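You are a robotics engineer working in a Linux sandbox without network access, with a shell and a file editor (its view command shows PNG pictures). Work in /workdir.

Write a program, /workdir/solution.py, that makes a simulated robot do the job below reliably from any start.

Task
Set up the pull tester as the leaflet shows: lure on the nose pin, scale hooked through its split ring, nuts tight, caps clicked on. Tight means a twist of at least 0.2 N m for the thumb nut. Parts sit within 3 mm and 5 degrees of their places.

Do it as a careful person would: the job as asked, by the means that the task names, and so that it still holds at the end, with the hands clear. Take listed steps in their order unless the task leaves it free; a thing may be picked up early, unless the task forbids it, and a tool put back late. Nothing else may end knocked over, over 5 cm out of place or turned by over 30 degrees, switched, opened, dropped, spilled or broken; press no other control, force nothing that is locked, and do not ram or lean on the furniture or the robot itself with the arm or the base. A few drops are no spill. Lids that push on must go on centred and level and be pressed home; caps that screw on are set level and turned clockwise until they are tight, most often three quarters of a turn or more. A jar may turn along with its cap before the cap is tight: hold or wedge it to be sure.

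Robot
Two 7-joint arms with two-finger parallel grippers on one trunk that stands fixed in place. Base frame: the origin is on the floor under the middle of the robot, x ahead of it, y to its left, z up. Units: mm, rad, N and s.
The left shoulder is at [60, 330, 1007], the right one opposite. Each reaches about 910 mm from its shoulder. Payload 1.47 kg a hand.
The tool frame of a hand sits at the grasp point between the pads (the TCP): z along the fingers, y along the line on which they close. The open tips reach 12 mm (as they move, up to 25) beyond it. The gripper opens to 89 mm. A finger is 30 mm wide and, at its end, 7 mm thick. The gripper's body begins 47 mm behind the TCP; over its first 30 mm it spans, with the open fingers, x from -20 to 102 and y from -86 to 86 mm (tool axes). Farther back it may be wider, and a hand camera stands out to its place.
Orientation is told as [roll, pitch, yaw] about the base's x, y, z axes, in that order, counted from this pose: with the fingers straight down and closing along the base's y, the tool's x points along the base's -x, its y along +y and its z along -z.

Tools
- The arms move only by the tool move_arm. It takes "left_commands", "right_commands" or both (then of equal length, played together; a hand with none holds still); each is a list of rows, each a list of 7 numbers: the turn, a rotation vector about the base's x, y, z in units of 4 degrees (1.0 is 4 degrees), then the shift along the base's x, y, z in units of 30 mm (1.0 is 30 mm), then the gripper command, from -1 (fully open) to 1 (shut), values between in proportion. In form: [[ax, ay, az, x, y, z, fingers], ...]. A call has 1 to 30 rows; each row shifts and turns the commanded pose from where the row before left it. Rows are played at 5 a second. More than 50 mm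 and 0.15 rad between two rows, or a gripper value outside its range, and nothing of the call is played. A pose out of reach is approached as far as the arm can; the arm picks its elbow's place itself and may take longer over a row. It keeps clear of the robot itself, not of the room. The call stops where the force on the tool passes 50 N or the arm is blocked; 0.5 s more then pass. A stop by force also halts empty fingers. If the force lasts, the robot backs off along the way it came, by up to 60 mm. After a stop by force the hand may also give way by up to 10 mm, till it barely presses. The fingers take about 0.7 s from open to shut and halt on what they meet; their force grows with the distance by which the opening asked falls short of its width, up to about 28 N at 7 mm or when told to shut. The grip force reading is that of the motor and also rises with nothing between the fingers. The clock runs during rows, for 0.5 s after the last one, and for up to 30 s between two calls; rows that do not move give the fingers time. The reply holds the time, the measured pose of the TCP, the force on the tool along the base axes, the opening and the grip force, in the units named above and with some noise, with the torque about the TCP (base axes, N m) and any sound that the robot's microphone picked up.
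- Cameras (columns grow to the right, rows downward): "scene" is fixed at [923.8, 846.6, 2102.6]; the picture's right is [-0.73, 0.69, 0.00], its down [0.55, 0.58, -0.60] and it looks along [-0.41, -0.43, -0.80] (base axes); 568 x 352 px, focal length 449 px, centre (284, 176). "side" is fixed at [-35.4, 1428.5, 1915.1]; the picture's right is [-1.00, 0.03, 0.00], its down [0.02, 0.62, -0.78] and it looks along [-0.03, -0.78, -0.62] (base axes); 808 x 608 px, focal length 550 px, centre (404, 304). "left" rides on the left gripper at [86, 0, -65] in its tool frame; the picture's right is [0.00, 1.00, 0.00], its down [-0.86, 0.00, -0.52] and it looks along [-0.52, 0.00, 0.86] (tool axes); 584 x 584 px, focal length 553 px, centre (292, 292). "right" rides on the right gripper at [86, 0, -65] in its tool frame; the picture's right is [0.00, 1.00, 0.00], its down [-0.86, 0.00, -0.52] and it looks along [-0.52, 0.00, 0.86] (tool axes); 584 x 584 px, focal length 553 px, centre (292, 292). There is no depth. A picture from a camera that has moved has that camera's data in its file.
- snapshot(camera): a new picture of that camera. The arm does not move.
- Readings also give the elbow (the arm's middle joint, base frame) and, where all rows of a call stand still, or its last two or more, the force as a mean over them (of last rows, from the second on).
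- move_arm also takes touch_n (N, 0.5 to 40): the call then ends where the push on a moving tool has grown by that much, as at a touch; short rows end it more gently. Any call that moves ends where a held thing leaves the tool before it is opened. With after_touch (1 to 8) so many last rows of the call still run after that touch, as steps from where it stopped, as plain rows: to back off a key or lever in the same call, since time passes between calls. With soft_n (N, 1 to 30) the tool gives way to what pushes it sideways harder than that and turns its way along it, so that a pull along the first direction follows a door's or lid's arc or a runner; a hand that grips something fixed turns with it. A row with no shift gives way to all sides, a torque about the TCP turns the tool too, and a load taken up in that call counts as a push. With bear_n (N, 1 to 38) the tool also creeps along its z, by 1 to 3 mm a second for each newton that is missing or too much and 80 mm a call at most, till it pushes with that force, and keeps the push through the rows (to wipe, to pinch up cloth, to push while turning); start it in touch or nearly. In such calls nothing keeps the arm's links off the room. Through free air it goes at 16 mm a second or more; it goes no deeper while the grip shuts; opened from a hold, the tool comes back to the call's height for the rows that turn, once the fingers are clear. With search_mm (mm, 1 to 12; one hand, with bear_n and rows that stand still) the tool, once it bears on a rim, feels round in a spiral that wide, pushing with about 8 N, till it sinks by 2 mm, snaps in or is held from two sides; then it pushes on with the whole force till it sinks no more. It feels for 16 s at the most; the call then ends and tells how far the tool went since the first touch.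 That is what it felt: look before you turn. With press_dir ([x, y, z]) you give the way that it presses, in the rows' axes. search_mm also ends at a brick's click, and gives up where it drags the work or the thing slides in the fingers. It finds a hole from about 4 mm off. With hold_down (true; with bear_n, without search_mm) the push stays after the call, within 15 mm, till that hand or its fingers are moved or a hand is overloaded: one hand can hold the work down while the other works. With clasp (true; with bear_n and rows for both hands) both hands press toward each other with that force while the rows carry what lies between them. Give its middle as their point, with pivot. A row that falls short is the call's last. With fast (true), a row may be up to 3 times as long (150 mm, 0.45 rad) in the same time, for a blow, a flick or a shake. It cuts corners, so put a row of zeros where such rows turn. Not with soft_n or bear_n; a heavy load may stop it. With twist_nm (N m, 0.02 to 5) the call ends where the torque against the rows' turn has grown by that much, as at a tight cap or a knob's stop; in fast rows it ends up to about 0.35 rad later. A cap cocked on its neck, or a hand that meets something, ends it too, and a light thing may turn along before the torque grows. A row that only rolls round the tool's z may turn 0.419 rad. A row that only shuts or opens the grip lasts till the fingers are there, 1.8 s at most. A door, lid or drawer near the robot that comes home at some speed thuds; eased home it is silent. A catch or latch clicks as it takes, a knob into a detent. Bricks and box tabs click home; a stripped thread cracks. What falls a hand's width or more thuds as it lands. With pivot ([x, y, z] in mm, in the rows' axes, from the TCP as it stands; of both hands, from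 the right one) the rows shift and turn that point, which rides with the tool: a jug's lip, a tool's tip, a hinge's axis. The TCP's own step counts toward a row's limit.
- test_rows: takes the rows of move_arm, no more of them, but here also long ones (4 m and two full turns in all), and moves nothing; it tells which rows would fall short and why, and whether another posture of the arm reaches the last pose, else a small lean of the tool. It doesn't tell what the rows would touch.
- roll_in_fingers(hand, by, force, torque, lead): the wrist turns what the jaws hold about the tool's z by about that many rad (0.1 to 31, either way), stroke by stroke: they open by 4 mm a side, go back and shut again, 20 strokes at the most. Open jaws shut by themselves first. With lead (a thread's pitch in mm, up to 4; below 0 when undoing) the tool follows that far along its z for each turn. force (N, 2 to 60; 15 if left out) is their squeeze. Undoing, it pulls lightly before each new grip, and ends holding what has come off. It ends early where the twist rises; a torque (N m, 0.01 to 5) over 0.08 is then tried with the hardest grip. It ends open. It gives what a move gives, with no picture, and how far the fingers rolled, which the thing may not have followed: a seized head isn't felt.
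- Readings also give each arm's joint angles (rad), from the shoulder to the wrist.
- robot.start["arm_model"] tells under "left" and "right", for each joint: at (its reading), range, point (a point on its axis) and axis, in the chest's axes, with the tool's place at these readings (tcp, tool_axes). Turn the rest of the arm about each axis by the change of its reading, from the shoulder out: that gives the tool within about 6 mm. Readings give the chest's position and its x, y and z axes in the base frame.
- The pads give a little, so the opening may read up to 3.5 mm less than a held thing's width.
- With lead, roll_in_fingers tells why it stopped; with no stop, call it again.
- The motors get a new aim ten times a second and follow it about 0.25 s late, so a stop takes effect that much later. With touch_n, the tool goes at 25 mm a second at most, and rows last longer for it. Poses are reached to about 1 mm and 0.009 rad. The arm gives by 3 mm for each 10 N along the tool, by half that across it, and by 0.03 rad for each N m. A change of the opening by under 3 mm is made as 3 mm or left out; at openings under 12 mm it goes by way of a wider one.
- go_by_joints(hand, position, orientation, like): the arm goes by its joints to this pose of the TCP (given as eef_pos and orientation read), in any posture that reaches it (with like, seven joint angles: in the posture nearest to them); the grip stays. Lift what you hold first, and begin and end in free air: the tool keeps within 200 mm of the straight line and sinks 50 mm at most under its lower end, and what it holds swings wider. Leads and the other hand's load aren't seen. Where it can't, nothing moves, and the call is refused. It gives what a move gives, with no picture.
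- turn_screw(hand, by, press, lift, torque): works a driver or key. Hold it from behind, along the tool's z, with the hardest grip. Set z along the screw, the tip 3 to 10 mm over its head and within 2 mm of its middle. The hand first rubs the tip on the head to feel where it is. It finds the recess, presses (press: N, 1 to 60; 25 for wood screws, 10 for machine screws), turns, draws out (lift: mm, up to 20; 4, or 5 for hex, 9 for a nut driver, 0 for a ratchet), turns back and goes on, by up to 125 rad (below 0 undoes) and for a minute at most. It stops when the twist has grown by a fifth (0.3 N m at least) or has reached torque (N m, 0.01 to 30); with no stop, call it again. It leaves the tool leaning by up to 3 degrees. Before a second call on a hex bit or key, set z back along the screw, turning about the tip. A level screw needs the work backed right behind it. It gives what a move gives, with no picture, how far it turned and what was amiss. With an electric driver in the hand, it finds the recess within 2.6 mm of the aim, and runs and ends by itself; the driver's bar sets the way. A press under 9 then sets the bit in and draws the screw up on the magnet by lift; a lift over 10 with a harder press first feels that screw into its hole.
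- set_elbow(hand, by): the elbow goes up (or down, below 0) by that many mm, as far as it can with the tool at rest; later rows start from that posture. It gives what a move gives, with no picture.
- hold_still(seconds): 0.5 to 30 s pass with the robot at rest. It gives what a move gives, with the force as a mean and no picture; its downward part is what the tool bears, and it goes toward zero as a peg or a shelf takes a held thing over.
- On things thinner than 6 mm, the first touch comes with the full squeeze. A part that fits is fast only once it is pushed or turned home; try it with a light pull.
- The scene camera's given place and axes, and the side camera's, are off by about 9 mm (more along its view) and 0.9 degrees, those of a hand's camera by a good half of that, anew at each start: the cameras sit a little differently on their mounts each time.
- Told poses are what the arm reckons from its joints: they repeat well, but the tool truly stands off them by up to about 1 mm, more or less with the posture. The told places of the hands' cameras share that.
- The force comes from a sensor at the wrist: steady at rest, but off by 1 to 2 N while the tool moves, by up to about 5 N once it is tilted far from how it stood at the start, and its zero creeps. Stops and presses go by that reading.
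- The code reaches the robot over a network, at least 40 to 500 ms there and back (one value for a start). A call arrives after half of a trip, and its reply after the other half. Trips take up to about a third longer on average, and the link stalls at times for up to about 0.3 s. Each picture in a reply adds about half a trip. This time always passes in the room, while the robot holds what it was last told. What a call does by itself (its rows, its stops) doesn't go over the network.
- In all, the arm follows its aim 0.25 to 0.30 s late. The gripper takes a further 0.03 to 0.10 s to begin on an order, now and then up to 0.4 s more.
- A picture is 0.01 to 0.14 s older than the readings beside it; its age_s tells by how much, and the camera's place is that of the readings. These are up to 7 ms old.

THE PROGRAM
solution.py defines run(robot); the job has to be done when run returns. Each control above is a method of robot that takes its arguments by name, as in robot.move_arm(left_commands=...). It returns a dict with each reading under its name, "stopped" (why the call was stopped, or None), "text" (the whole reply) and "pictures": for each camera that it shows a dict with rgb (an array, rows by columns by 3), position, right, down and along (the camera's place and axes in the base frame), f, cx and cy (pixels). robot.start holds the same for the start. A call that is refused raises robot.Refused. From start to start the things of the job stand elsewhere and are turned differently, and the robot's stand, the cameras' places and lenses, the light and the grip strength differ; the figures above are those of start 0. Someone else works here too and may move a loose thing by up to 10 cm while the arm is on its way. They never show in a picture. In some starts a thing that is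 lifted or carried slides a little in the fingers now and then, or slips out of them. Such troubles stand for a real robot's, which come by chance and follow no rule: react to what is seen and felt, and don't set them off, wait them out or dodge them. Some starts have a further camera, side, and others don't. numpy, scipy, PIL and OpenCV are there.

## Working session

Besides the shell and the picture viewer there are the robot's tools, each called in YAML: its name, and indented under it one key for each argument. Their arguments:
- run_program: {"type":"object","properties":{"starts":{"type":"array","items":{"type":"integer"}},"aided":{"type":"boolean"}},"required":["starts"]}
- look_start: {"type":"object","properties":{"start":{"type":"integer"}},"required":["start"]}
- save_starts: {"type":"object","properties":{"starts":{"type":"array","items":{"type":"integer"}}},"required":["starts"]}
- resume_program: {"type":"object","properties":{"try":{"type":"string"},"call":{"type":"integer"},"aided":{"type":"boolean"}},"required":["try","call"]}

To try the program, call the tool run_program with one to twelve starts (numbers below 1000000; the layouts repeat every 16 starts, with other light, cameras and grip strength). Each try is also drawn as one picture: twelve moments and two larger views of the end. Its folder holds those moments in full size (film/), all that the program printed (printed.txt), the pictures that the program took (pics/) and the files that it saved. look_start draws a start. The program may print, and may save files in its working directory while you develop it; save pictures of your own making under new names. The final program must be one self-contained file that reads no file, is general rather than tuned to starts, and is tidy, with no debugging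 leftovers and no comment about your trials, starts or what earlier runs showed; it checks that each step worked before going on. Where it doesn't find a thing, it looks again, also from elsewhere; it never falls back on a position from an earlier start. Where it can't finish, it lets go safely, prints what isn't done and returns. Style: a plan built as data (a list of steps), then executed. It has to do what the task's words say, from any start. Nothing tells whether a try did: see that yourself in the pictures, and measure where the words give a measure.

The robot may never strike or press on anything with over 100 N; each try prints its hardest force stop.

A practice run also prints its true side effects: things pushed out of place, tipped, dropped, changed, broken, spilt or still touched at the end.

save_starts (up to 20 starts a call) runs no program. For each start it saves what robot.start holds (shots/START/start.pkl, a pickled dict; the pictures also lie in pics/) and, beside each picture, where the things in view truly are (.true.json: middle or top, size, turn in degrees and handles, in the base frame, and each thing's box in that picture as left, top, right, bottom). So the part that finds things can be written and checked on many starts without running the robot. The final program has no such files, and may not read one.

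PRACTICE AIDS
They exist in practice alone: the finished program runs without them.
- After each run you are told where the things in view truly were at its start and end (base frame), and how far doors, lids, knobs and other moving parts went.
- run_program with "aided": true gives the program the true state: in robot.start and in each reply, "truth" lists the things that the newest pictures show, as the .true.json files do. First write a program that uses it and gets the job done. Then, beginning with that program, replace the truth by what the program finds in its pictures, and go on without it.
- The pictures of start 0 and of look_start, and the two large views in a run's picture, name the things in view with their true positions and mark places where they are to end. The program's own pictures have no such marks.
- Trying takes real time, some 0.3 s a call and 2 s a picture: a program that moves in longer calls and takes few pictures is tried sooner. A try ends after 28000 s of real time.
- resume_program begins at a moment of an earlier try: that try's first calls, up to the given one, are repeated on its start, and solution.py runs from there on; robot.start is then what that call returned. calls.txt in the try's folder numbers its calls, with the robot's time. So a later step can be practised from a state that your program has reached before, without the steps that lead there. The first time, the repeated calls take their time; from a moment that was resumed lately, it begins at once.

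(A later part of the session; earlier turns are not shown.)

run_program:
  starts: [115,114,119,109,111,117,120,122]
  aided: true

```text
start 115: the program ran to its end; ended at 1333 s after 717 calls; force stops 0; side effects: none; picture: runs/022_start115/film.png
truly, at the start (base frame, mm): lure cradle middle [755.0, 275.0, 758.0], turned -90.0 degrees; striped pike lure middle [532.0, 73.0, 749.0], turned -99.0 degrees; clamp bridge middle [563.0, 203.0, 760.0], turned -87.0 degrees; pull lever middle [644.0, -273.0, 771.0], turned 130.0 degrees; brass spring scale middle [780.0, -285.0, 766.0], turned -90.0 degrees; grooved guard post middle [625.0, -10.0, 780.0], turned -90.0 degrees; grooved guard post middle [536.0, -218.0, 770.0], turned -26.0 degrees; amber guard middle [620.0, -155.0, 781.0], turned -90.0 degrees; thumb nut middle [677.0, 275.0, 757.0], turned 75.0 degrees; thumb nut middle [596.0, 36.0, 757.0], turned -124.0 degrees; pivot cap middle [536.0, -105.0, 748.0], turned -161.0 degrees; peg cap middle [880.0, -298.0, 748.0], turned 151.0 degrees; tester board middle [695.0, -30.0, 751.0], turned -90.0 degrees; pull tester bed middle [755.0, -7.0, 782.0], turned -90.0 degrees
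truly, at the end (base frame, mm): lure cradle middle [755.0, 100.0, 772.0], turned -90.0 degrees; striped pike lure middle [756.0, 96.0, 785.0], turned -90.0 degrees; clamp bridge middle [756.0, 100.0, 789.0], turned 90.0 degrees; pull lever middle [729.0, -139.0, 785.0], turned -87.0 degrees; brass spring scale middle [756.0, -54.0, 788.0], turned -90.0 degrees; grooved guard post middle [720.0, 53.0, 794.0], turned -90.0 degrees; grooved guard post middle [720.0, -22.0, 794.0], turned 90.0 degrees; amber guard middle [720.0, 16.0, 809.0], turned -90.0 degrees; thumb nut middle [723.0, 100.0, 809.0], turned -75.0 degrees; thumb nut middle [787.0, 100.0, 809.0], turned -61.0 degrees; pivot cap middle [786.0, -137.0, 785.0], turned -40.0 degrees; peg cap middle [756.0, -138.0, 804.0], turned -164.0 degrees
The pull tester is set up.

start 114: the program ran to its end; ended at 1733 s after 860 calls; force stops 0; side effects: none; picture: runs/022_start114/film.png
truly, at the start (base frame, mm): lure cradle middle [755.0, 375.0, 758.0], turned -90.0 degrees; striped pike lure middle [648.0, 291.0, 759.0], turned 66.0 degrees; clamp bridge middle [574.0, 417.0, 751.0], turned -46.0 degrees; pull lever middle [538.0, -170.0, 761.0], turned 16.0 degrees; brass spring scale middle [765.0, -260.0, 762.0], turned 54.0 degrees; grooved guard post middle [625.0, 90.0, 780.0], turned -90.0 degrees; grooved guard post middle [677.0, -218.0, 780.0], turned -87.0 degrees; amber guard middle [620.0, -55.0, 781.0], turned -90.0 degrees; thumb nut middle [565.0, 254.0, 749.0], turned 129.0 degrees; thumb nut middle [557.0, 182.0, 747.0], turned 117.0 degrees; pivot cap middle [672.0, -271.0, 758.0], turned -22.0 degrees; peg cap middle [627.0, 130.0, 758.0], turned 131.0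 degrees; tester board middle [695.0, 70.0, 751.0], turned -90.0 degrees
truly, at the end (base frame, mm): lure cradle middle [756.0, 200.0, 772.0], turned -90.0 degrees; striped pike lure middle [757.0, 197.0, 785.0], turned -88.0 degrees; clamp bridge middle [755.0, 200.0, 789.0], turned -90.0 degrees; pull lever middle [729.0, -39.0, 785.0], turned -88.0 degrees; brass spring scale middle [756.0, 48.0, 788.0], turned -90.0 degrees; grooved guard post middle [720.0, 152.0, 794.0], turned -91.0 degrees; grooved guard post middle [720.0, 78.0, 794.0], turned 90.0 degrees; amber guard middle [720.0, 115.0, 809.0], turned -90.0 degrees; thumb nut middle [788.0, 200.0, 809.0], turned -49.0 degrees; thumb nut middle [724.0, 200.0, 809.0], turned 26.0 degrees; pivot cap middle [786.0, -37.0, 785.0], turned -84.0 degrees; peg cap middle [756.0, -38.0, 804.0], turned 162.0 degrees
scale: the scale does not go into its place
The pull tester is set up.

start 119: the program ran to its end; ended at 2468 s after 1379 calls; force stops 0; side effects: none; picture: runs/022_start119/film.png
truly, at the start (base frame, mm): lure cradle middle [705.0, 325.0, 758.0], turned -90.0 degrees; striped pike lure middle [543.0, 291.0, 759.0], turned -154.0 degrees; clamp bridge middle [586.0, 185.0, 763.0], turned 121.0 degrees; pull lever middle [485.0, -296.0, 763.0], turned 30.0 degrees; brass spring scale middle [684.0, -336.0, 754.0], turned 98.0 degrees; grooved guard post middle [575.0, 40.0, 780.0], turned -90.0 degrees; grooved guard post middle [571.0, -197.0, 780.0], turned -31.0 degrees; amber guard middle [570.0, -105.0, 781.0], turned -90.0 degrees; thumb nut middle [509.0, 118.0, 747.0], turned -133.0 degrees; thumb nut middle [631.0, 383.0, 747.0], turned 99.0 degrees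; pivot cap middle [478.0, -117.0, 748.0], turned -86.0 degrees; peg cap middle [471.0, -196.0, 748.0], turned -16.0 degrees; tester board middle [645.0, 20.0, 751.0], turned -90.0 degrees; pull tester bed middle [705.0, 43.0, 782.0], turned -90.0 degrees
truly, at the end (base frame, mm): lure cradle middle [705.0, 150.0, 772.0], turned -90.0 degrees; striped pike lure middle [700.0, 148.0, 785.0], turned -98.0 degrees; clamp bridge middle [706.0, 150.0, 789.0], turned 90.0 degrees; pull lever middle [680.0, -88.0, 785.0], turned -89.0 degrees; brass spring scale middle [706.0, -4.0, 788.0], turned -90.0 degrees; grooved guard post middle [670.0, 102.0, 794.0], turned -89.0 degrees; grooved guard post middle [670.0, 28.0, 794.0], turned 90.0 degrees; amber guard middle [670.0, 64.0, 809.0], turned 90.0 degrees; thumb nut middle [738.0, 150.0, 809.0], turned 56.0 degrees; thumb nut middle [710.0, 111.0, 775.0], turned 158.0 degrees; pivot cap middle [736.0, -87.0, 785.0], turned -160.0 degrees; peg cap middle [706.0, -87.0, 804.0], turned 163.0 degrees
near nut: the thumb nut slipped out of the fingers
near nut: the thumb nut slipped out of the fingers
near nut: the thumb nut slipped out of the fingers
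near nut: the thumb nut is no longer where it was
near nut: no grasp fits the thumb nut where it lies
near nut: no grasp fits the thumb nut where it lies
near nut: the thumb nut is no longer where it was
near nut: the fingers did not close on the thumb nut
guard: the guard slipped out of the fingers
The pull tester is set up.

start 109: the program ran to its end; ended at 1407 s after 785 calls; force stops 0; side effects: none; picture: runs/022_start109/film.png
truly, at the start (base frame, mm): lure cradle middle [705.0, 225.0, 758.0], turned -90.0 degrees; striped pike lure middle [496.0, 43.0, 752.0], turned -17.0 degrees; clamp bridge middle [690.0, 156.0, 763.0], turned -90.0 degrees; pull lever middle [625.0, -323.0, 771.0], turned 50.0 degrees; brass spring scale middle [654.0, -445.0, 751.0], turned 178.0 degrees; grooved guard post middle [575.0, -60.0, 780.0], turned -90.0 degrees; grooved guard post middle [600.0, -167.0, 780.0], turned 33.0 degrees; amber guard middle [570.0, -205.0, 781.0], turned -90.0 degrees; thumb nut middle [517.0, -51.0, 751.0], turned -101.0 degrees; thumb nut middle [555.0, 260.0, 757.0], turned -77.0 degrees; pivot cap middle [511.0, -172.0, 749.0], turned 92.0 degrees; peg cap middle [793.0, -394.0, 748.0], turned 52.0 degrees; tester board middle [645.0, -80.0, 751.0], turned -90.0 degrees
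truly, at the end (base frame, mm): lure cradle middle [705.0, 51.0, 772.0], turned -90.0 degrees; striped pike lure middle [706.0, 47.0, 785.0], turned -90.0 degrees; clamp bridge middle [706.0, 51.0, 789.0], turned -90.0 degrees; pull lever middle [679.0, -188.0, 785.0], turned -89.0 degrees; brass spring scale middle [706.0, -104.0, 788.0], turned -90.0 degrees; grooved guard post middle [670.0, 2.0, 794.0], turned -90.0 degrees; grooved guard post middle [670.0, -72.0, 794.0], turned 90.0 degrees; amber guard middle [670.0, -35.0, 809.0], turned 90.0 degrees; thumb nut middle [737.0, 50.0, 809.0], turned -28.0 degrees; thumb nut middle [673.0, 50.0, 809.0], turned -128.0 degrees; pivot cap middle [736.0, -187.0, 785.0], turned -138.0 degrees; peg cap middle [706.0, -187.0, 804.0], turned 103.0 degrees
The pull tester is set up.

start 111: the program ran to its end; ended at 1410 s after 815 calls; force stops 0; side effects: none; picture: runs/022_start111/film.png
truly, at the start (base frame, mm): lure cradle middle [755.0, 375.0, 758.0], turned -90.0 degrees; striped pike lure middle [650.0, 212.0, 759.0], turned -90.0 degrees; clamp bridge middle [604.0, 223.0, 763.0], turned -174.0 degrees; pull lever middle [710.0, -177.0, 771.0], turned 0.0 degrees; brass spring scale middle [790.0, -244.0, 764.0], turned 93.0 degrees; grooved guard post middle [625.0, 90.0, 780.0], turned -90.0 degrees; grooved guard post middle [675.0, 39.0, 780.0], turned -142.0 degrees; amber guard middle [620.0, -55.0, 781.0], turned -90.0 degrees; thumb nut middle [526.0, 151.0, 747.0], turned -173.0 degrees; thumb nut middle [635.0, 450.0, 747.0], turned -63.0 degrees; pivot cap middle [638.0, -273.0, 758.0], turned -44.0 degrees; peg cap middle [533.0, 60.0, 748.0], turned 92.0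 degrees; tester board middle [695.0, 70.0, 751.0], turned -90.0 degrees; pull tester bed middle [755.0, 93.0, 782.0], turned -90.0 degrees
truly, at the end (base frame, mm): lure cradle middle [756.0, 200.0, 772.0], turned -90.0 degrees; striped pike lure middle [756.0, 197.0, 785.0], turned -90.0 degrees; clamp bridge middle [756.0, 200.0, 789.0], turned 90.0 degrees; pull lever middle [729.0, -37.0, 785.0], turned -90.0 degrees; brass spring scale middle [757.0, 46.0, 788.0], turned -90.0 degrees; grooved guard post middle [720.0, 153.0, 794.0], turned -90.0 degrees; grooved guard post middle [720.0, 78.0, 794.0], turned 90.0 degrees; amber guard middle [719.0, 115.0, 809.0], turned -90.0 degrees; thumb nut middle [788.0, 200.0, 809.0], turned -120.0 degrees; thumb nut middle [724.0, 200.0, 809.0], turned 76.0 degrees; pivot cap middle [786.0, -37.0, 785.0], turned -113.0 degrees; peg cap middle [756.0, -37.0, 804.0], turned -141.0 degrees
guard: the guard slipped out of the fingers
The pull tester is set up.

start 117: the program ran to its end; ended at 1310 s after 683 calls; force stops 0; side effects: none; picture: runs/022_start117/film.png
truly, at the start (base frame, mm): lure cradle middle [705.0, 375.0, 758.0], turned -90.0 degrees; striped pike lure middle [600.0, 212.0, 759.0], turned -90.0 degrees; clamp bridge middle [690.0, 306.0, 763.0], turned -90.0 degrees; pull lever middle [660.0, -176.0, 771.0], turned 0.0 degrees; brass spring scale middle [667.0, -309.0, 754.0], turned 7.0 degrees; grooved guard post middle [575.0, 90.0, 780.0], turned -90.0 degrees; grooved guard post middle [499.0, 28.0, 770.0], turned -18.0 degrees; amber guard middle [570.0, -55.0, 781.0], turned -90.0 degrees; thumb nut middle [621.0, 347.0, 757.0], turned -103.0 degrees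; thumb nut middle [546.0, 250.0, 757.0], turned -123.0 degrees; pivot cap middle [787.0, -188.0, 748.0], turned -96.0 degrees; peg cap middle [489.0, -91.0, 748.0], turned -130.0 degrees
truly, at the end (base frame, mm): lure cradle middle [706.0, 200.0, 772.0], turned -90.0 degrees; striped pike lure middle [706.0, 198.0, 785.0], turned -89.0 degrees; clamp bridge middle [705.0, 201.0, 789.0], turned -90.0 degrees; pull lever middle [680.0, -37.0, 785.0], turned -89.0 degrees; brass spring scale middle [706.0, 46.0, 788.0], turned -90.0 degrees; grooved guard post middle [670.0, 153.0, 794.0], turned -91.0 degrees; grooved guard post middle [669.0, 78.0, 794.0], turned 91.0 degrees; amber guard middle [670.0, 115.0, 809.0], turned 90.0 degrees; thumb nut middle [737.0, 200.0, 809.0], turned -37.0 degrees; thumb nut middle [673.0, 200.0, 809.0], turned 121.0 degrees; pivot cap middle [736.0, -37.0, 785.0], turned -157.0 degrees; peg cap middle [706.0, -37.0, 804.0], turned -45.0 degrees
near nut: the thumb nut is no longer where it was
The pull tester is set up.

start 120: the program ran to its end; ended at 1169 s after 662 calls; force stops 0; side effects: none; picture: runs/022_start120/film.png
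truly, at the start (base frame, mm): lure cradle middle [705.0, 325.0, 758.0], turned -90.0 degrees; striped pike lure middle [620.0, 143.0, 759.0], turned -95.0 degrees; clamp bridge middle [648.0, 463.0, 753.0], turned -95.0 degrees; pull lever middle [660.0, -226.0, 771.0], turned 0.0 degrees; brass spring scale middle [730.0, -235.0, 766.0], turned -90.0 degrees; grooved guard post middle [575.0, 40.0, 780.0], turned -90.0 degrees; grooved guard post middle [671.0, -329.0, 780.0], turned -172.0 degrees; amber guard middle [570.0, -105.0, 781.0], turned -90.0 degrees; thumb nut middle [493.0, 78.0, 747.0], turned 56.0 degrees; thumb nut middle [572.0, 337.0, 757.0], turned -61.0 degrees; peg cap middle [514.0, 35.0, 748.0], turned 136.0 degrees; tester board middle [645.0, 20.0, 751.0], turned -90.0 degrees; pull tester bed middle [705.0, 43.0, 782.0], turned -90.0 degrees
truly, at the end (base frame, mm): lure cradle middle [706.0, 151.0, 772.0], turned -90.0 degrees; striped pike lure middle [706.0, 147.0, 785.0], turned -90.0 degrees; clamp bridge middle [705.0, 150.0, 789.0], turned -90.0 degrees; pull lever middle [679.0, -86.0, 785.0], turned -90.0 degrees; brass spring scale middle [706.0, -3.0, 788.0], turned -91.0 degrees; grooved guard post middle [670.0, 103.0, 794.0], turned -90.0 degrees; grooved guard post middle [669.0, 29.0, 794.0], turned 90.0 degrees; amber guard middle [670.0, 66.0, 809.0], turned 90.0 degrees; thumb nut middle [673.0, 151.0, 809.0], turned 115.0 degrees; thumb nut middle [737.0, 151.0, 809.0], turned -57.0 degrees; pivot cap middle [736.0, -86.0, 785.0], turned 95.0 degrees; peg cap middle [706.0, -86.0, 804.0], turned 14.0 degrees
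right post: the post slipped out of the fingers
The pull tester is set up.

start 122: the program ran to its end; ended at 1215 s after 702 calls; force stops 0; side effects: none; picture: runs/022_start122/film.png
truly, at the start (base frame, mm): lure cradle middle [705.0, 125.0, 758.0], turned -90.0 degrees; striped pike lure middle [600.0, -38.0, 759.0], turned -90.0 degrees; clamp bridge middle [478.0, 110.0, 753.0], turned -166.0 degrees; pull lever middle [479.0, -226.0, 761.0], turned -151.0 degrees; brass spring scale middle [809.0, -500.0, 748.0], turned 113.0 degrees; grooved guard post middle [575.0, -160.0, 780.0], turned -90.0 degrees; grooved guard post middle [559.0, -70.0, 780.0], turned -143.0 degrees; amber guard middle [570.0, -305.0, 781.0], turned -90.0 degrees; thumb nut middle [591.0, 212.0, 747.0], turned -46.0 degrees; thumb nut middle [753.0, 59.0, 757.0], turned 105.0 degrees; pivot cap middle [546.0, -456.0, 758.0], turned 14.0 degrees; peg cap middle [635.0, -457.0, 758.0], turned 49.0 degrees; tester board middle [645.0, -180.0, 751.0], turned -90.0 degrees
truly, at the end (base frame, mm): lure cradle middle [705.0, -49.0, 772.0], turned -90.0 degrees; striped pike lure middle [705.0, -53.0, 785.0], turned -90.0 degrees; clamp bridge middle [706.0, -50.0, 789.0], turned -90.0 degrees; pull lever middle [680.0, -287.0, 785.0], turned -90.0 degrees; brass spring scale middle [707.0, -204.0, 788.0], turned -90.0 degrees; grooved guard post middle [670.0, -97.0, 794.0], turned -89.0 degrees; grooved guard post middle [670.0, -172.0, 794.0], turned 90.0 degrees; amber guard middle [670.0, -134.0, 809.0], turned 90.0 degrees; thumb nut middle [674.0, -50.0, 809.0], turned -111.0 degrees; thumb nut middle [738.0, -50.0, 809.0], turned 126.0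 degrees; pivot cap middle [736.0, -287.0, 785.0], turned 1.0 degrees; peg cap middle [706.0, -287.0, 804.0], turned 120.0 degrees
The pull tester is set up.
```

```bash
cd /workdir && awk '/===== far nut/,/===== lever/' runs/022_start119/mylog.txt | cut -c1-220 | head -150
```

```text
162 277s 155c  ===== far nut
169 287s 157c  refit thumb nut at [509.2 118.1 747. ] tilt 0.0 /0 err [0.2 0.1 0. ] dyaw 0 moved 0.3
169 287s 161c  carry left w 25.5 lean -10>-10 tip [5.4 0.  7. ] last
181 314s 164c  load slid [ 0.3 -0.1  0.4] [-0.5  0.3  0.1] off [ 0.2  0.3 19.7] [0.5 0.1 0. ]
181 314s 164c  bed moved [-0.36 -0.44 -0.22 -0.06] now [704.73  42.97 763.93]
185 320s 164c  load slid [-0.1  0.   0.2] [ 0.1  0.5 -0. ] off [-0.1  0.3  6.2] [-0.2  0.5  0. ]
194 331s 167c  bed moved [ 0.1  -0.67  0.39 -0.11] now [704.68  42.7  764.35]
194 331s 169c  refit thumb nut at [736.9 149.7 815.6] tilt 0.6 /0 err [-0.1 -0.3  0.6] dyaw 0 moved 0.7
194 331s 169c  sits? off [-0.1  0.   6.2] [ 0.6 -0.1 -0. ]
194 331s 170c  strokes left lean 10 span 120 tip [0.5 0.  6.1]
275 487s 171c  stroke 0.21 0.90 True
279 495s 171c  stroke 0.42 1.60 False
294 508s 171c  test 0.29
303 518s 172c  bed moved [ 0.66  0.07 -0.1  -0.11] now [705.34  42.77 764.26]
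303 518s 173c  refit thumb nut at [738.  149.9 809.4] tilt 1.5 /0 err [ 1.  -0.1  0.4] dyaw 0 moved 6.3
303 518s 173c  sits? off [0.1 0.2 0.1] [-0.9 -1.3  0. ]
303 518s 173c  ===== near nut
311 529s 175c  refit thumb nut at [630.7 383.4 746.7] tilt 0.0 /0 err [-0.3  0.4 -0.3] dyaw 0 moved 0.8
311 529s 177c  carry left w 25.5 lean 0>0 tip [5.  0.  5.9] last
320 553s 179c    > heard: thud / stopped (left hand): the held thing left the tool; the commanded pose is now the measured one
320 553s 179c  SETBACK the thumb nut slipped out of the fingers
329 564s 180c  bed moved [-0.16 -0.66  0.08  0.1 ] now [705.18  42.11 764.34]
329 564s 181c  LOST thumb nut [673. 154. 866.]
332 569s 187c  refit thumb nut at [672.4 218.1 771. ] tilt 14.1 /180 err [-0.6 -1.9 -0. ] dyaw 0 BAD moved 113.0
338 582s 191c  refit thumb nut at [672.8 219.5 768.4] tilt 8.8 /180 err [-0.2 -0.5 -2.6] dyaw 0 BAD moved 2.8
338 582s 193c  carry left w 25.5 lean 1>10 tip [-4.4  0.   5.3] last
342 593s 194c  confirm True [ 0.8  0.3 -0.4]
350 607s 195c  load slid [ 0.6 -0.1  0.4] [-0.   0.6 -0. ] off [-0.   0.8 18.9] [ 0.1 -0.4 -0. ]
354 612s 195c  load slid [ 0.3  0.1 -0.3] [-0.2  0.1 -0. ] off [0.7 0.1 8. ] [-0.4  0.1  0. ]
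363 622s 197c  bed moved [ 0.25  0.3   0.37 -0.13] now [705.19  42.93 764.35]
363 622s 201c  refit thumb nut at [673.9 150.5 807.8] tilt 9.2 /180 err [-0.1  0.5 -1.2] dyaw 0 BAD moved 9.3
363 622s 201c  sits? off [ 0.1  0.7 -1.6] [-2.9  8.7 -0. ]
363 622s 203c  carry left w 25.5 lean -1>-10 tip [5.4 0.  7. ] last
368 637s 204c  confirm True [-0.2 -0.9 -0.6]
376 648s 205c  load slid [-0.4 -0.   0.2] [ 0.1 -0.8 -0. ] off [ 0.2  0.4 19.8] [-0.1 -0.8  0. ]
380 653s 205c  load slid [-0.2 -0.   0.2] [ 0.2 -0.2 -0. ] off [ 0.1 -0.1  3.8] [-0.3 -0.1 -0. ]
389 664s 206c  bed moved [-0.26 -0.76  0.41  0.01] now [705.1   42.13 764.45]
389 664s 211c  refit thumb nut at [673.4 149.5 808.1] tilt 10.4 /180 err [-0.6 -0.5 -0.9] dyaw 0 BAD moved 4.8
389 664s 211c  sits? off [ 0.1  0.7 -1.4] [-7.7  7.  -0. ]
389 664s 213c  carry left w 25.5 lean 1>-10 tip [5.4 0.  7. ] last
402 690s 215c  load slid [-0.4 -0.1  0.7] [-0.2  0.4  0. ] off [-0.2  1.1 18.7] [0.4 0.7 0. ]
402 690s 215c  bed moved [ 0.36  0.76 -0.43 -0.  ] now [705.46  42.89 764.02]
406 695s 215c  load slid [-0.4  0.   0.3] [ 0.1  0.  -0. ] off [-0.1 -0.4  3.9] [-0.1 -0.   0. ]
415 706s 217c  bed moved [-0.19 -0.77  0.41 -0.08] now [705.01  42.01 764.41]
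415 706s 225c  refit thumb nut at [673.9 149.4 808. ] tilt 9.5 /180 err [-0.1 -0.6 -1. ] dyaw 0 BAD moved 4.9
415 706s 225c  sits? off [ 0.4  0.5 -1.4] [-5.6  7.6  0. ]
415 706s 228c  carry left w 25.5 lean -1>-10 tip [5.4 0.  7. ] last
428 736s 229c  load slid [-0.4 -0.   0.6] [-0.4  1.   0.1] off [ 0.2  0.1 19.7] [ 0.2  1.  -0. ]
428 736s 229c  bed moved [ 0.4   0.66 -0.41  0.14] now [705.41  42.66 764.  ]
431 743s 229c    > the left tool went since the first touch: [-0.3, 1.5, -10.8] / stopped in row 3 (left hand): it sank and bears again, or is held from two sides; the commanded pose is now the measured one
434 745s 230c  load slid [ 2.8 -0.1 -1. ] [-0. -5. -0.] off [-1.8 -2.1  6. ] [ 0.2 -5.  -0. ]
443 756s 231c  bed moved [-0.25 -0.63  0.5  -0.04] now [705.07  42.09 764.51]
443 756s 239c  refit thumb nut at [673.6 149.9 807.9] tilt 11.4 /180 err [-0.4 -0.1 -1.1] dyaw 0 BAD moved 7.6
443 756s 239c  sits? off [ 0.2  0.3 -1.7] [ 6.6 -9.4  0. ]
443 756s 242c  carry left w 25.5 lean 2>-10 tip [5.4 0.  7. ] last
448 776s 242c  confirm True [ 0.2  0.6 -0.8]
456 791s 243c  load slid [ 0.1 -0.1  0.2] [ 0.  -0.9  0. ] off [ 0.2 -0.  20.3] [-0. -1. -0.]
456 791s 243c  bed moved [ 0.43  0.79 -0.5   0.08] now [705.5   42.88 764.01]
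460 796s 243c  load slid [-0.1 -0.   0. ] [ 0.  -0.3 -0. ] off [-0.4 -0.2  4.7] [ 0.  -0.2  0. ]
469 807s 245c  bed moved [-0.08 -0.67  0.57 -0.06] now [705.23  42.31 764.6 ]
469 807s 253c  refit thumb nut at [673.2 149.7 808.2] tilt 11.6 /180 err [ 0.2 -0.3 -0.8] dyaw 0 BAD moved 5.6
469 807s 253c  sits? off [-0.3 -0.1 -1.5] [ -4.7 -10.6  -0. ]
469 807s 257c  carry left w 25.5 lean 2>-10 tip [5.4 0.  7. ] last
474 828s 257c  confirm True [-0.2  0.7 -0.8]
482 843s 258c  load slid [ 0.2 -0.   0. ] [-0.1 -1.3  0. ] off [-0.3 -0.4 19.6] [ 0.1 -1.  -0. ]
482 843s 259c  bed moved [ 0.09  0.52 -0.59  0.11] now [705.32  42.83 764.01]
486 848s 259c  load slid [0.1 0.  0.3] [-0.  -0.3  0. ] off [-0.  -0.3  4.7] [-0.2 -0.2 -0. ]
495 859s 261c  bed moved [-0.27 -0.73  0.42 -0.06] now [705.02  42.12 764.46]
495 859s 268c  refit thumb nut at [673.6 149.4 808.1] tilt 9.5 /180 err [-0.4 -0.6 -0.9] dyaw 0 BAD moved 5.7
495 859s 269c  sits? off [ 0.2  0.5 -1.4] [-4.4  8.4 -0. ]
495 859s 271c  carry left w 25.5 lean -1>-10 tip [5.4 0.  7. ] last
508 888s 273c  load slid [-0.  -0.   0.5] [-0.1  0.3  0. ] off [-0.   0.5 19.5] [ 0.1  0.5 -0. ]
508 888s 273c  bed moved [ 0.55  0.74 -0.44  0.11] now [705.57  42.86 764.03]
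511 900s 273c    > the left tool went since the first touch: [-0.9, 1.2, -3.3] / stopped in row 3 (left hand): it sank and bears again, or is held from two sides; the commanded pose is now the measured one
514 903s 274c  load slid [ 2.2 -0.1 -1.4] [-0.2 -3.1  0. ] off [-2.6 -1.3  5.6] [ 0.2 -2.9 -0. ]
514 903s 274c  bed moved [-0.19  0.25  0.04  0.26] now [705.39  43.11 764.07]
523 914s 276c  bed moved [-0.57 -0.69  0.38 -0.3 ] now [704.82  42.41 764.45]
523 914s 288c  refit thumb nut at [673.1 148.9 807.6] tilt 8.6 /180 err [ 0.1 -0.1 -1.4] dyaw 0 BAD moved 7.3
523 914s 289c  sits? off [ 0.3 -0.4 -1.9] [-4.6 -7.2 -0. ]
523 914s 293c  carry left w 25.5 lean -1>-10 tip [5.4 0.  7. ] last
536 950s 295c  load slid [-0.4 -0.1  0.4] [ 0.4  0.5 -0.1] off [ 0.7  0.6 20. ] [-0.5  0.5 -0. ]
536 950s 296c  bed moved [ 0.36  0.19 -0.43  0.05] now [705.19  42.6  764.02]
539 958s 296c    > the left tool went since the first touch: [-1.0, 0.0, -10.9] / stopped in row 3 (left hand): it sank and bears again, or is held from two sides; the commanded pose is now the measured one
542 961s 296c  load slid [-0.2 -0.1  0.4] [-0.7  0.   0.1] off [ 0.1 -0.1  4.5] [ 0.3 -0.   0. ]
551 971s 298c  bed moved [-0.39 -0.44  0.32 -0.05] now [704.93  42.33 764.35]
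551 971s 303c  refit thumb nut at [673.  149.7 807.6] tilt 9.5 /180 err [-0.  -0.3 -1.4] dyaw 0 BAD moved 6.0
551 971s 303c  sits? off [ 0.1  0.4 -1.8] [ 1.3  9.4 -0. ]
551 971s 306c  carry left w 25.5 lean -1>-10 tip [5.4 0.  7. ] last
559 992s 307c    > stopped in row 7 (left hand): the held thing left the tool; the commanded pose is now the measured one
559 992s 307c  SETBACK the thumb nut slipped out of the fingers
568 1001s 317c  refit thumb nut at [672.9 148.9 807.7] tilt 9.9 /180 err [-0.1 -1.1 -1.3] dyaw 0 BAD moved 45.8
574 1016s 326c  refit thumb nut at [673.  149.3 807.6] tilt 10.7 /180 err [ 0.  -0.7 -1.4] dyaw 0 BAD moved 0.3
574 1016s 327c  sits? off [-0.5 -0.3 -1.8] [-10.5   2.    0. ]
574 1016s 329c  carry left w 25.5 lean 1>-10 tip [5.4 0.  7. ] last
578 1034s 330c  confirm True [ 0.6  0.6 -0.5]
586 1049s 331c  load slid [-0.1 -0.1  0.1] [ 0.1 -1.2 -0. ] off [-0.1  0.5 19.8] [-0.1 -0.9  0. ]
586 1049s 331c  bed moved [ 0.27  0.95 -0.43  0.22] now [705.27  43.14 764.01]
590 1054s 331c  load slid [-0.1  0.1  0.1] [ 0.3 -0.6 -0. ] off [-0.5 -0.2  5. ] [-0.1 -0.7  0. ]
590 1054s 331c  bed moved [-0.13 -0.53 -0.   -0.11] now [705.14  42.62 764.01]
599 1065s 338c  refit thumb nut at [673.7 149.6 807.4] tilt 8.2 /180 err [-0.3 -0.4 -1.6] dyaw 0 BAD moved 6.8
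599 1065s 338c  sits? off [ 0.7  0.4 -1.9] [ 1.7  8.  -0. ]
599 1065s 341c  carry left w 25.5 lean -2>-10 tip [5.4 0.  7. ] last
611 1089s 342c  load slid [-0.6 -0.   0.5] [ 0.3  1.2 -0.1] off [ 0.   0.6 19.2] [-0.4  1.1 -0. ]
611 1089s 342c  bed moved [ 0.01  0.67 -0.32  0.07] now [705.01  42.91 763.98]
615 1094s 343c  load slid [-0.3  0.   0.2] [ 0.2  0.4 -0. ] off [0.3 0.3 5.2] [-0.   0.6 -0. ]
624 1105s 344c  bed moved [-0.54 -0.41  0.38 -0.14] now [704.87  42.41 764.44]
624 1105s 348c  refit thumb nut at [673.3 149.5 807.8] tilt 6.8 /180 err [-0.7 -0.5 -1.2] dyaw 0 BAD moved 6.4
624 1105s 349c  sits? off [ 0.4  0.2 -1.7] [ 6.7  1.2 -0. ]
624 1105s 352c  carry left w 25.5 lean -3>-10 tip [5.4 0.  7. ] last
637 1131s 353c  load slid [-0.2 -0.1  0.6] [ 0.3  0.4 -0. ] off [-0.   1.1 18.6] [-0.4  0.1  0. ]
637 1131s 353c  bed moved [ 0.95  0.6  -0.3   0.28] now [705.82  43.01 764.13]
640 1139s 353c    > the left tool went since the first touch: [-1.7, 0.3, -12.2] / stopped in row 3 (left hand): it sank and bears again, or is held from two sides; the commanded pose is now the measured one
643 1142s 353c  load slid [ 2.8 -0.1 -1.6] [ 0.3 -3.8 -0. ] off [-1.8 -2.4  5.6] [-0.2 -3.8  0. ]
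643 1142s 354c  bed moved [-0.49 -0.34 -0.14 -0.13] now [705.34  42.66 763.99]
652 1153s 355c  bed moved [-0.29 -0.34  0.53 -0.18] now [705.05  42.32 764.52]
652 1153s 362c  refit thumb nut at [674.  149.4 807.9] tilt 12.7 /180 err [ 0.  -0.6 -1.1] dyaw 0 BAD moved 7.4
652 1153s 363c  sits? off [ 0.4 -0.2 -1.7] [ 7.2 10.4 -0. ]
652 1153s 365c  carry left w 25.5 lean 3>-10 tip [5.4 0.  7. ] last
657 1171s 366c  confirm True [ 0.1  0.9 -0.6]
665 1186s 367c  load slid [ 0.2 -0.1 -0.1] [-0.4 -2.2  0.1] off [-0.2 -0.6 20. ] [ 0.3 -2.2  0. ]
665 1186s 367c  bed moved [ 0.28  0.36 -0.49  0.19] now [705.33  42.68 764.03]
669 1190s 367c  load slid [-0.2 -0.   0.1] [-0.3 -0.6  0. ] off [-0.5 -0.1  4.9] [ 0.6 -0.3 -0. ]
678 1201s 369c  bed moved [-0.32 -0.32  0.32 -0.12] now [704.91  42.28 764.36]
678 1201s 373c  refit thumb nut at [673.1 149.4 807.6] tilt 9.1 /180 err [-0.9 -0.6 -1.4] dyaw 0 BAD moved 6.4
678 1201s 373c  sits? off [ 0.3  0.3 -1.8] [-0.8  9.1 -0. ]
678 1201s 376c  carry left w 25.5 lean -1>-10 tip [5.4 0.  7. ] last
690 1225s 378c  load slid [-0.8 -0.1  0.5] [ 0.3  0.6 -0.1] off [ 0.5  0.2 19.5] [-0.4  0.7 -0. ]
690 1225s 378c  bed moved [ 0.35  0.7  -0.3   0.06] now [705.27  42.99 764.06]
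694 1230s 378c  load slid [-0.5  0.   0.4] [ 0.2  0.3 -0. ] off [-0.1  0.3  4. ] [ 0.1  0.1 -0. ]
703 1241s 380c  bed moved [-0.46 -0.42  0.38 -0.04] now [704.85  42.3  764.43]
703 1241s 390c  refit thumb nut at [673.5 149.6 807.7] tilt 6.7 /180 err [-0.5 -0.4 -1.3] dyaw 0 BAD moved 5.5
703 1241s 390c  sits? off [ 0.6  0.4 -1.8] [ 1.7  6.5 -0. ]
703 1241s 394c  carry left w 25.5 lean -3>-10 tip [5.4 0.  7. ] last
708 1261s 394c  confirm True [-0.8  0.1 -0.1]
716 1273s 396c  load slid [-0.8 -0.1  0.6] [ 0.2  0.8 -0. ] off [ 0.6 -0.2 19.2] [-0.3  0.7  0. ]
716 1273s 396c  bed moved [ 0.46  0.59 -0.44  0.12] now [705.31  42.89 763.99]
719 1286s 396c    > the left tool went since the first touch: [-1.1, 0.3, -1.1] / stopped in row 3 (left hand): it sank and bears again, or is held from two sides; the commanded pose is now the measured one
722 1289s 396c  load slid [ 2.3 -0.2 -1.6] [ 0.  -3.4 -0. ] off [-1.7 -1.6  5.2] [-0.1 -3.3 -0. ]
722 1289s 396c  bed moved [0.16 0.22 0.05 0.29] now [705.46  43.11 764.04]
731 1300s 399c  bed moved [-0.38 -0.76  0.5  -0.42] now [705.09  42.35 764.54]
731 1300s 404c  refit thumb nut at [673.5 149.1 807.7] tilt 8.8 /180 err [-0.5 -0.9 -1.3] dyaw 0 BAD moved 7.0
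731 1300s 404c  sits? off [ 0.5 -0.2 -1.9] [ 0.9  8.7 -0. ]
731 1300s 407c  carry left w 25.5 lean -2>-10 tip [5.4 0.  7. ] last
744 1328s 409c  load slid [-0.4 -0.1  0.2] [ 0.3  0.1 -0.1] off [ 0.7  0.4 19.2] [-0.5 -0.1  0. ]
744 1328s 409c  bed moved [ 0.38  0.28 -0.5   0.09] now [705.47  42.62 764.04]
747 1335s 409c    > the left tool went since the first touch: [-0.3, 0.8, -10.7] / stopped in row 3 (left hand): it sank and bears again, or is held from two sides; the commanded pose is now the measured one
750 1338s 409c  load slid [-0.5 -0.6  1.8] [-0.2 -7.6  0. ] off [1.3 0.4 3.6] [ 0.4 -7.6  0. ]
752 1339s 410c  load slid [0.  0.1 0. ] [-0.4  0.   0. ] off [ 1.3  0.1 18.4] [ 0.7 -7.6  0. ]
756 1345s 411c  load slid [ 4.   0.4 -3.7] [ 0.3  2.6 -0. ] off [-3.1 -2.1  7.4] [-0.5  2.7  0. ]
765 1357s 413c  bed moved [-0.6  -0.64  0.74 -0.24] now [704.94  42.31 764.76]
```

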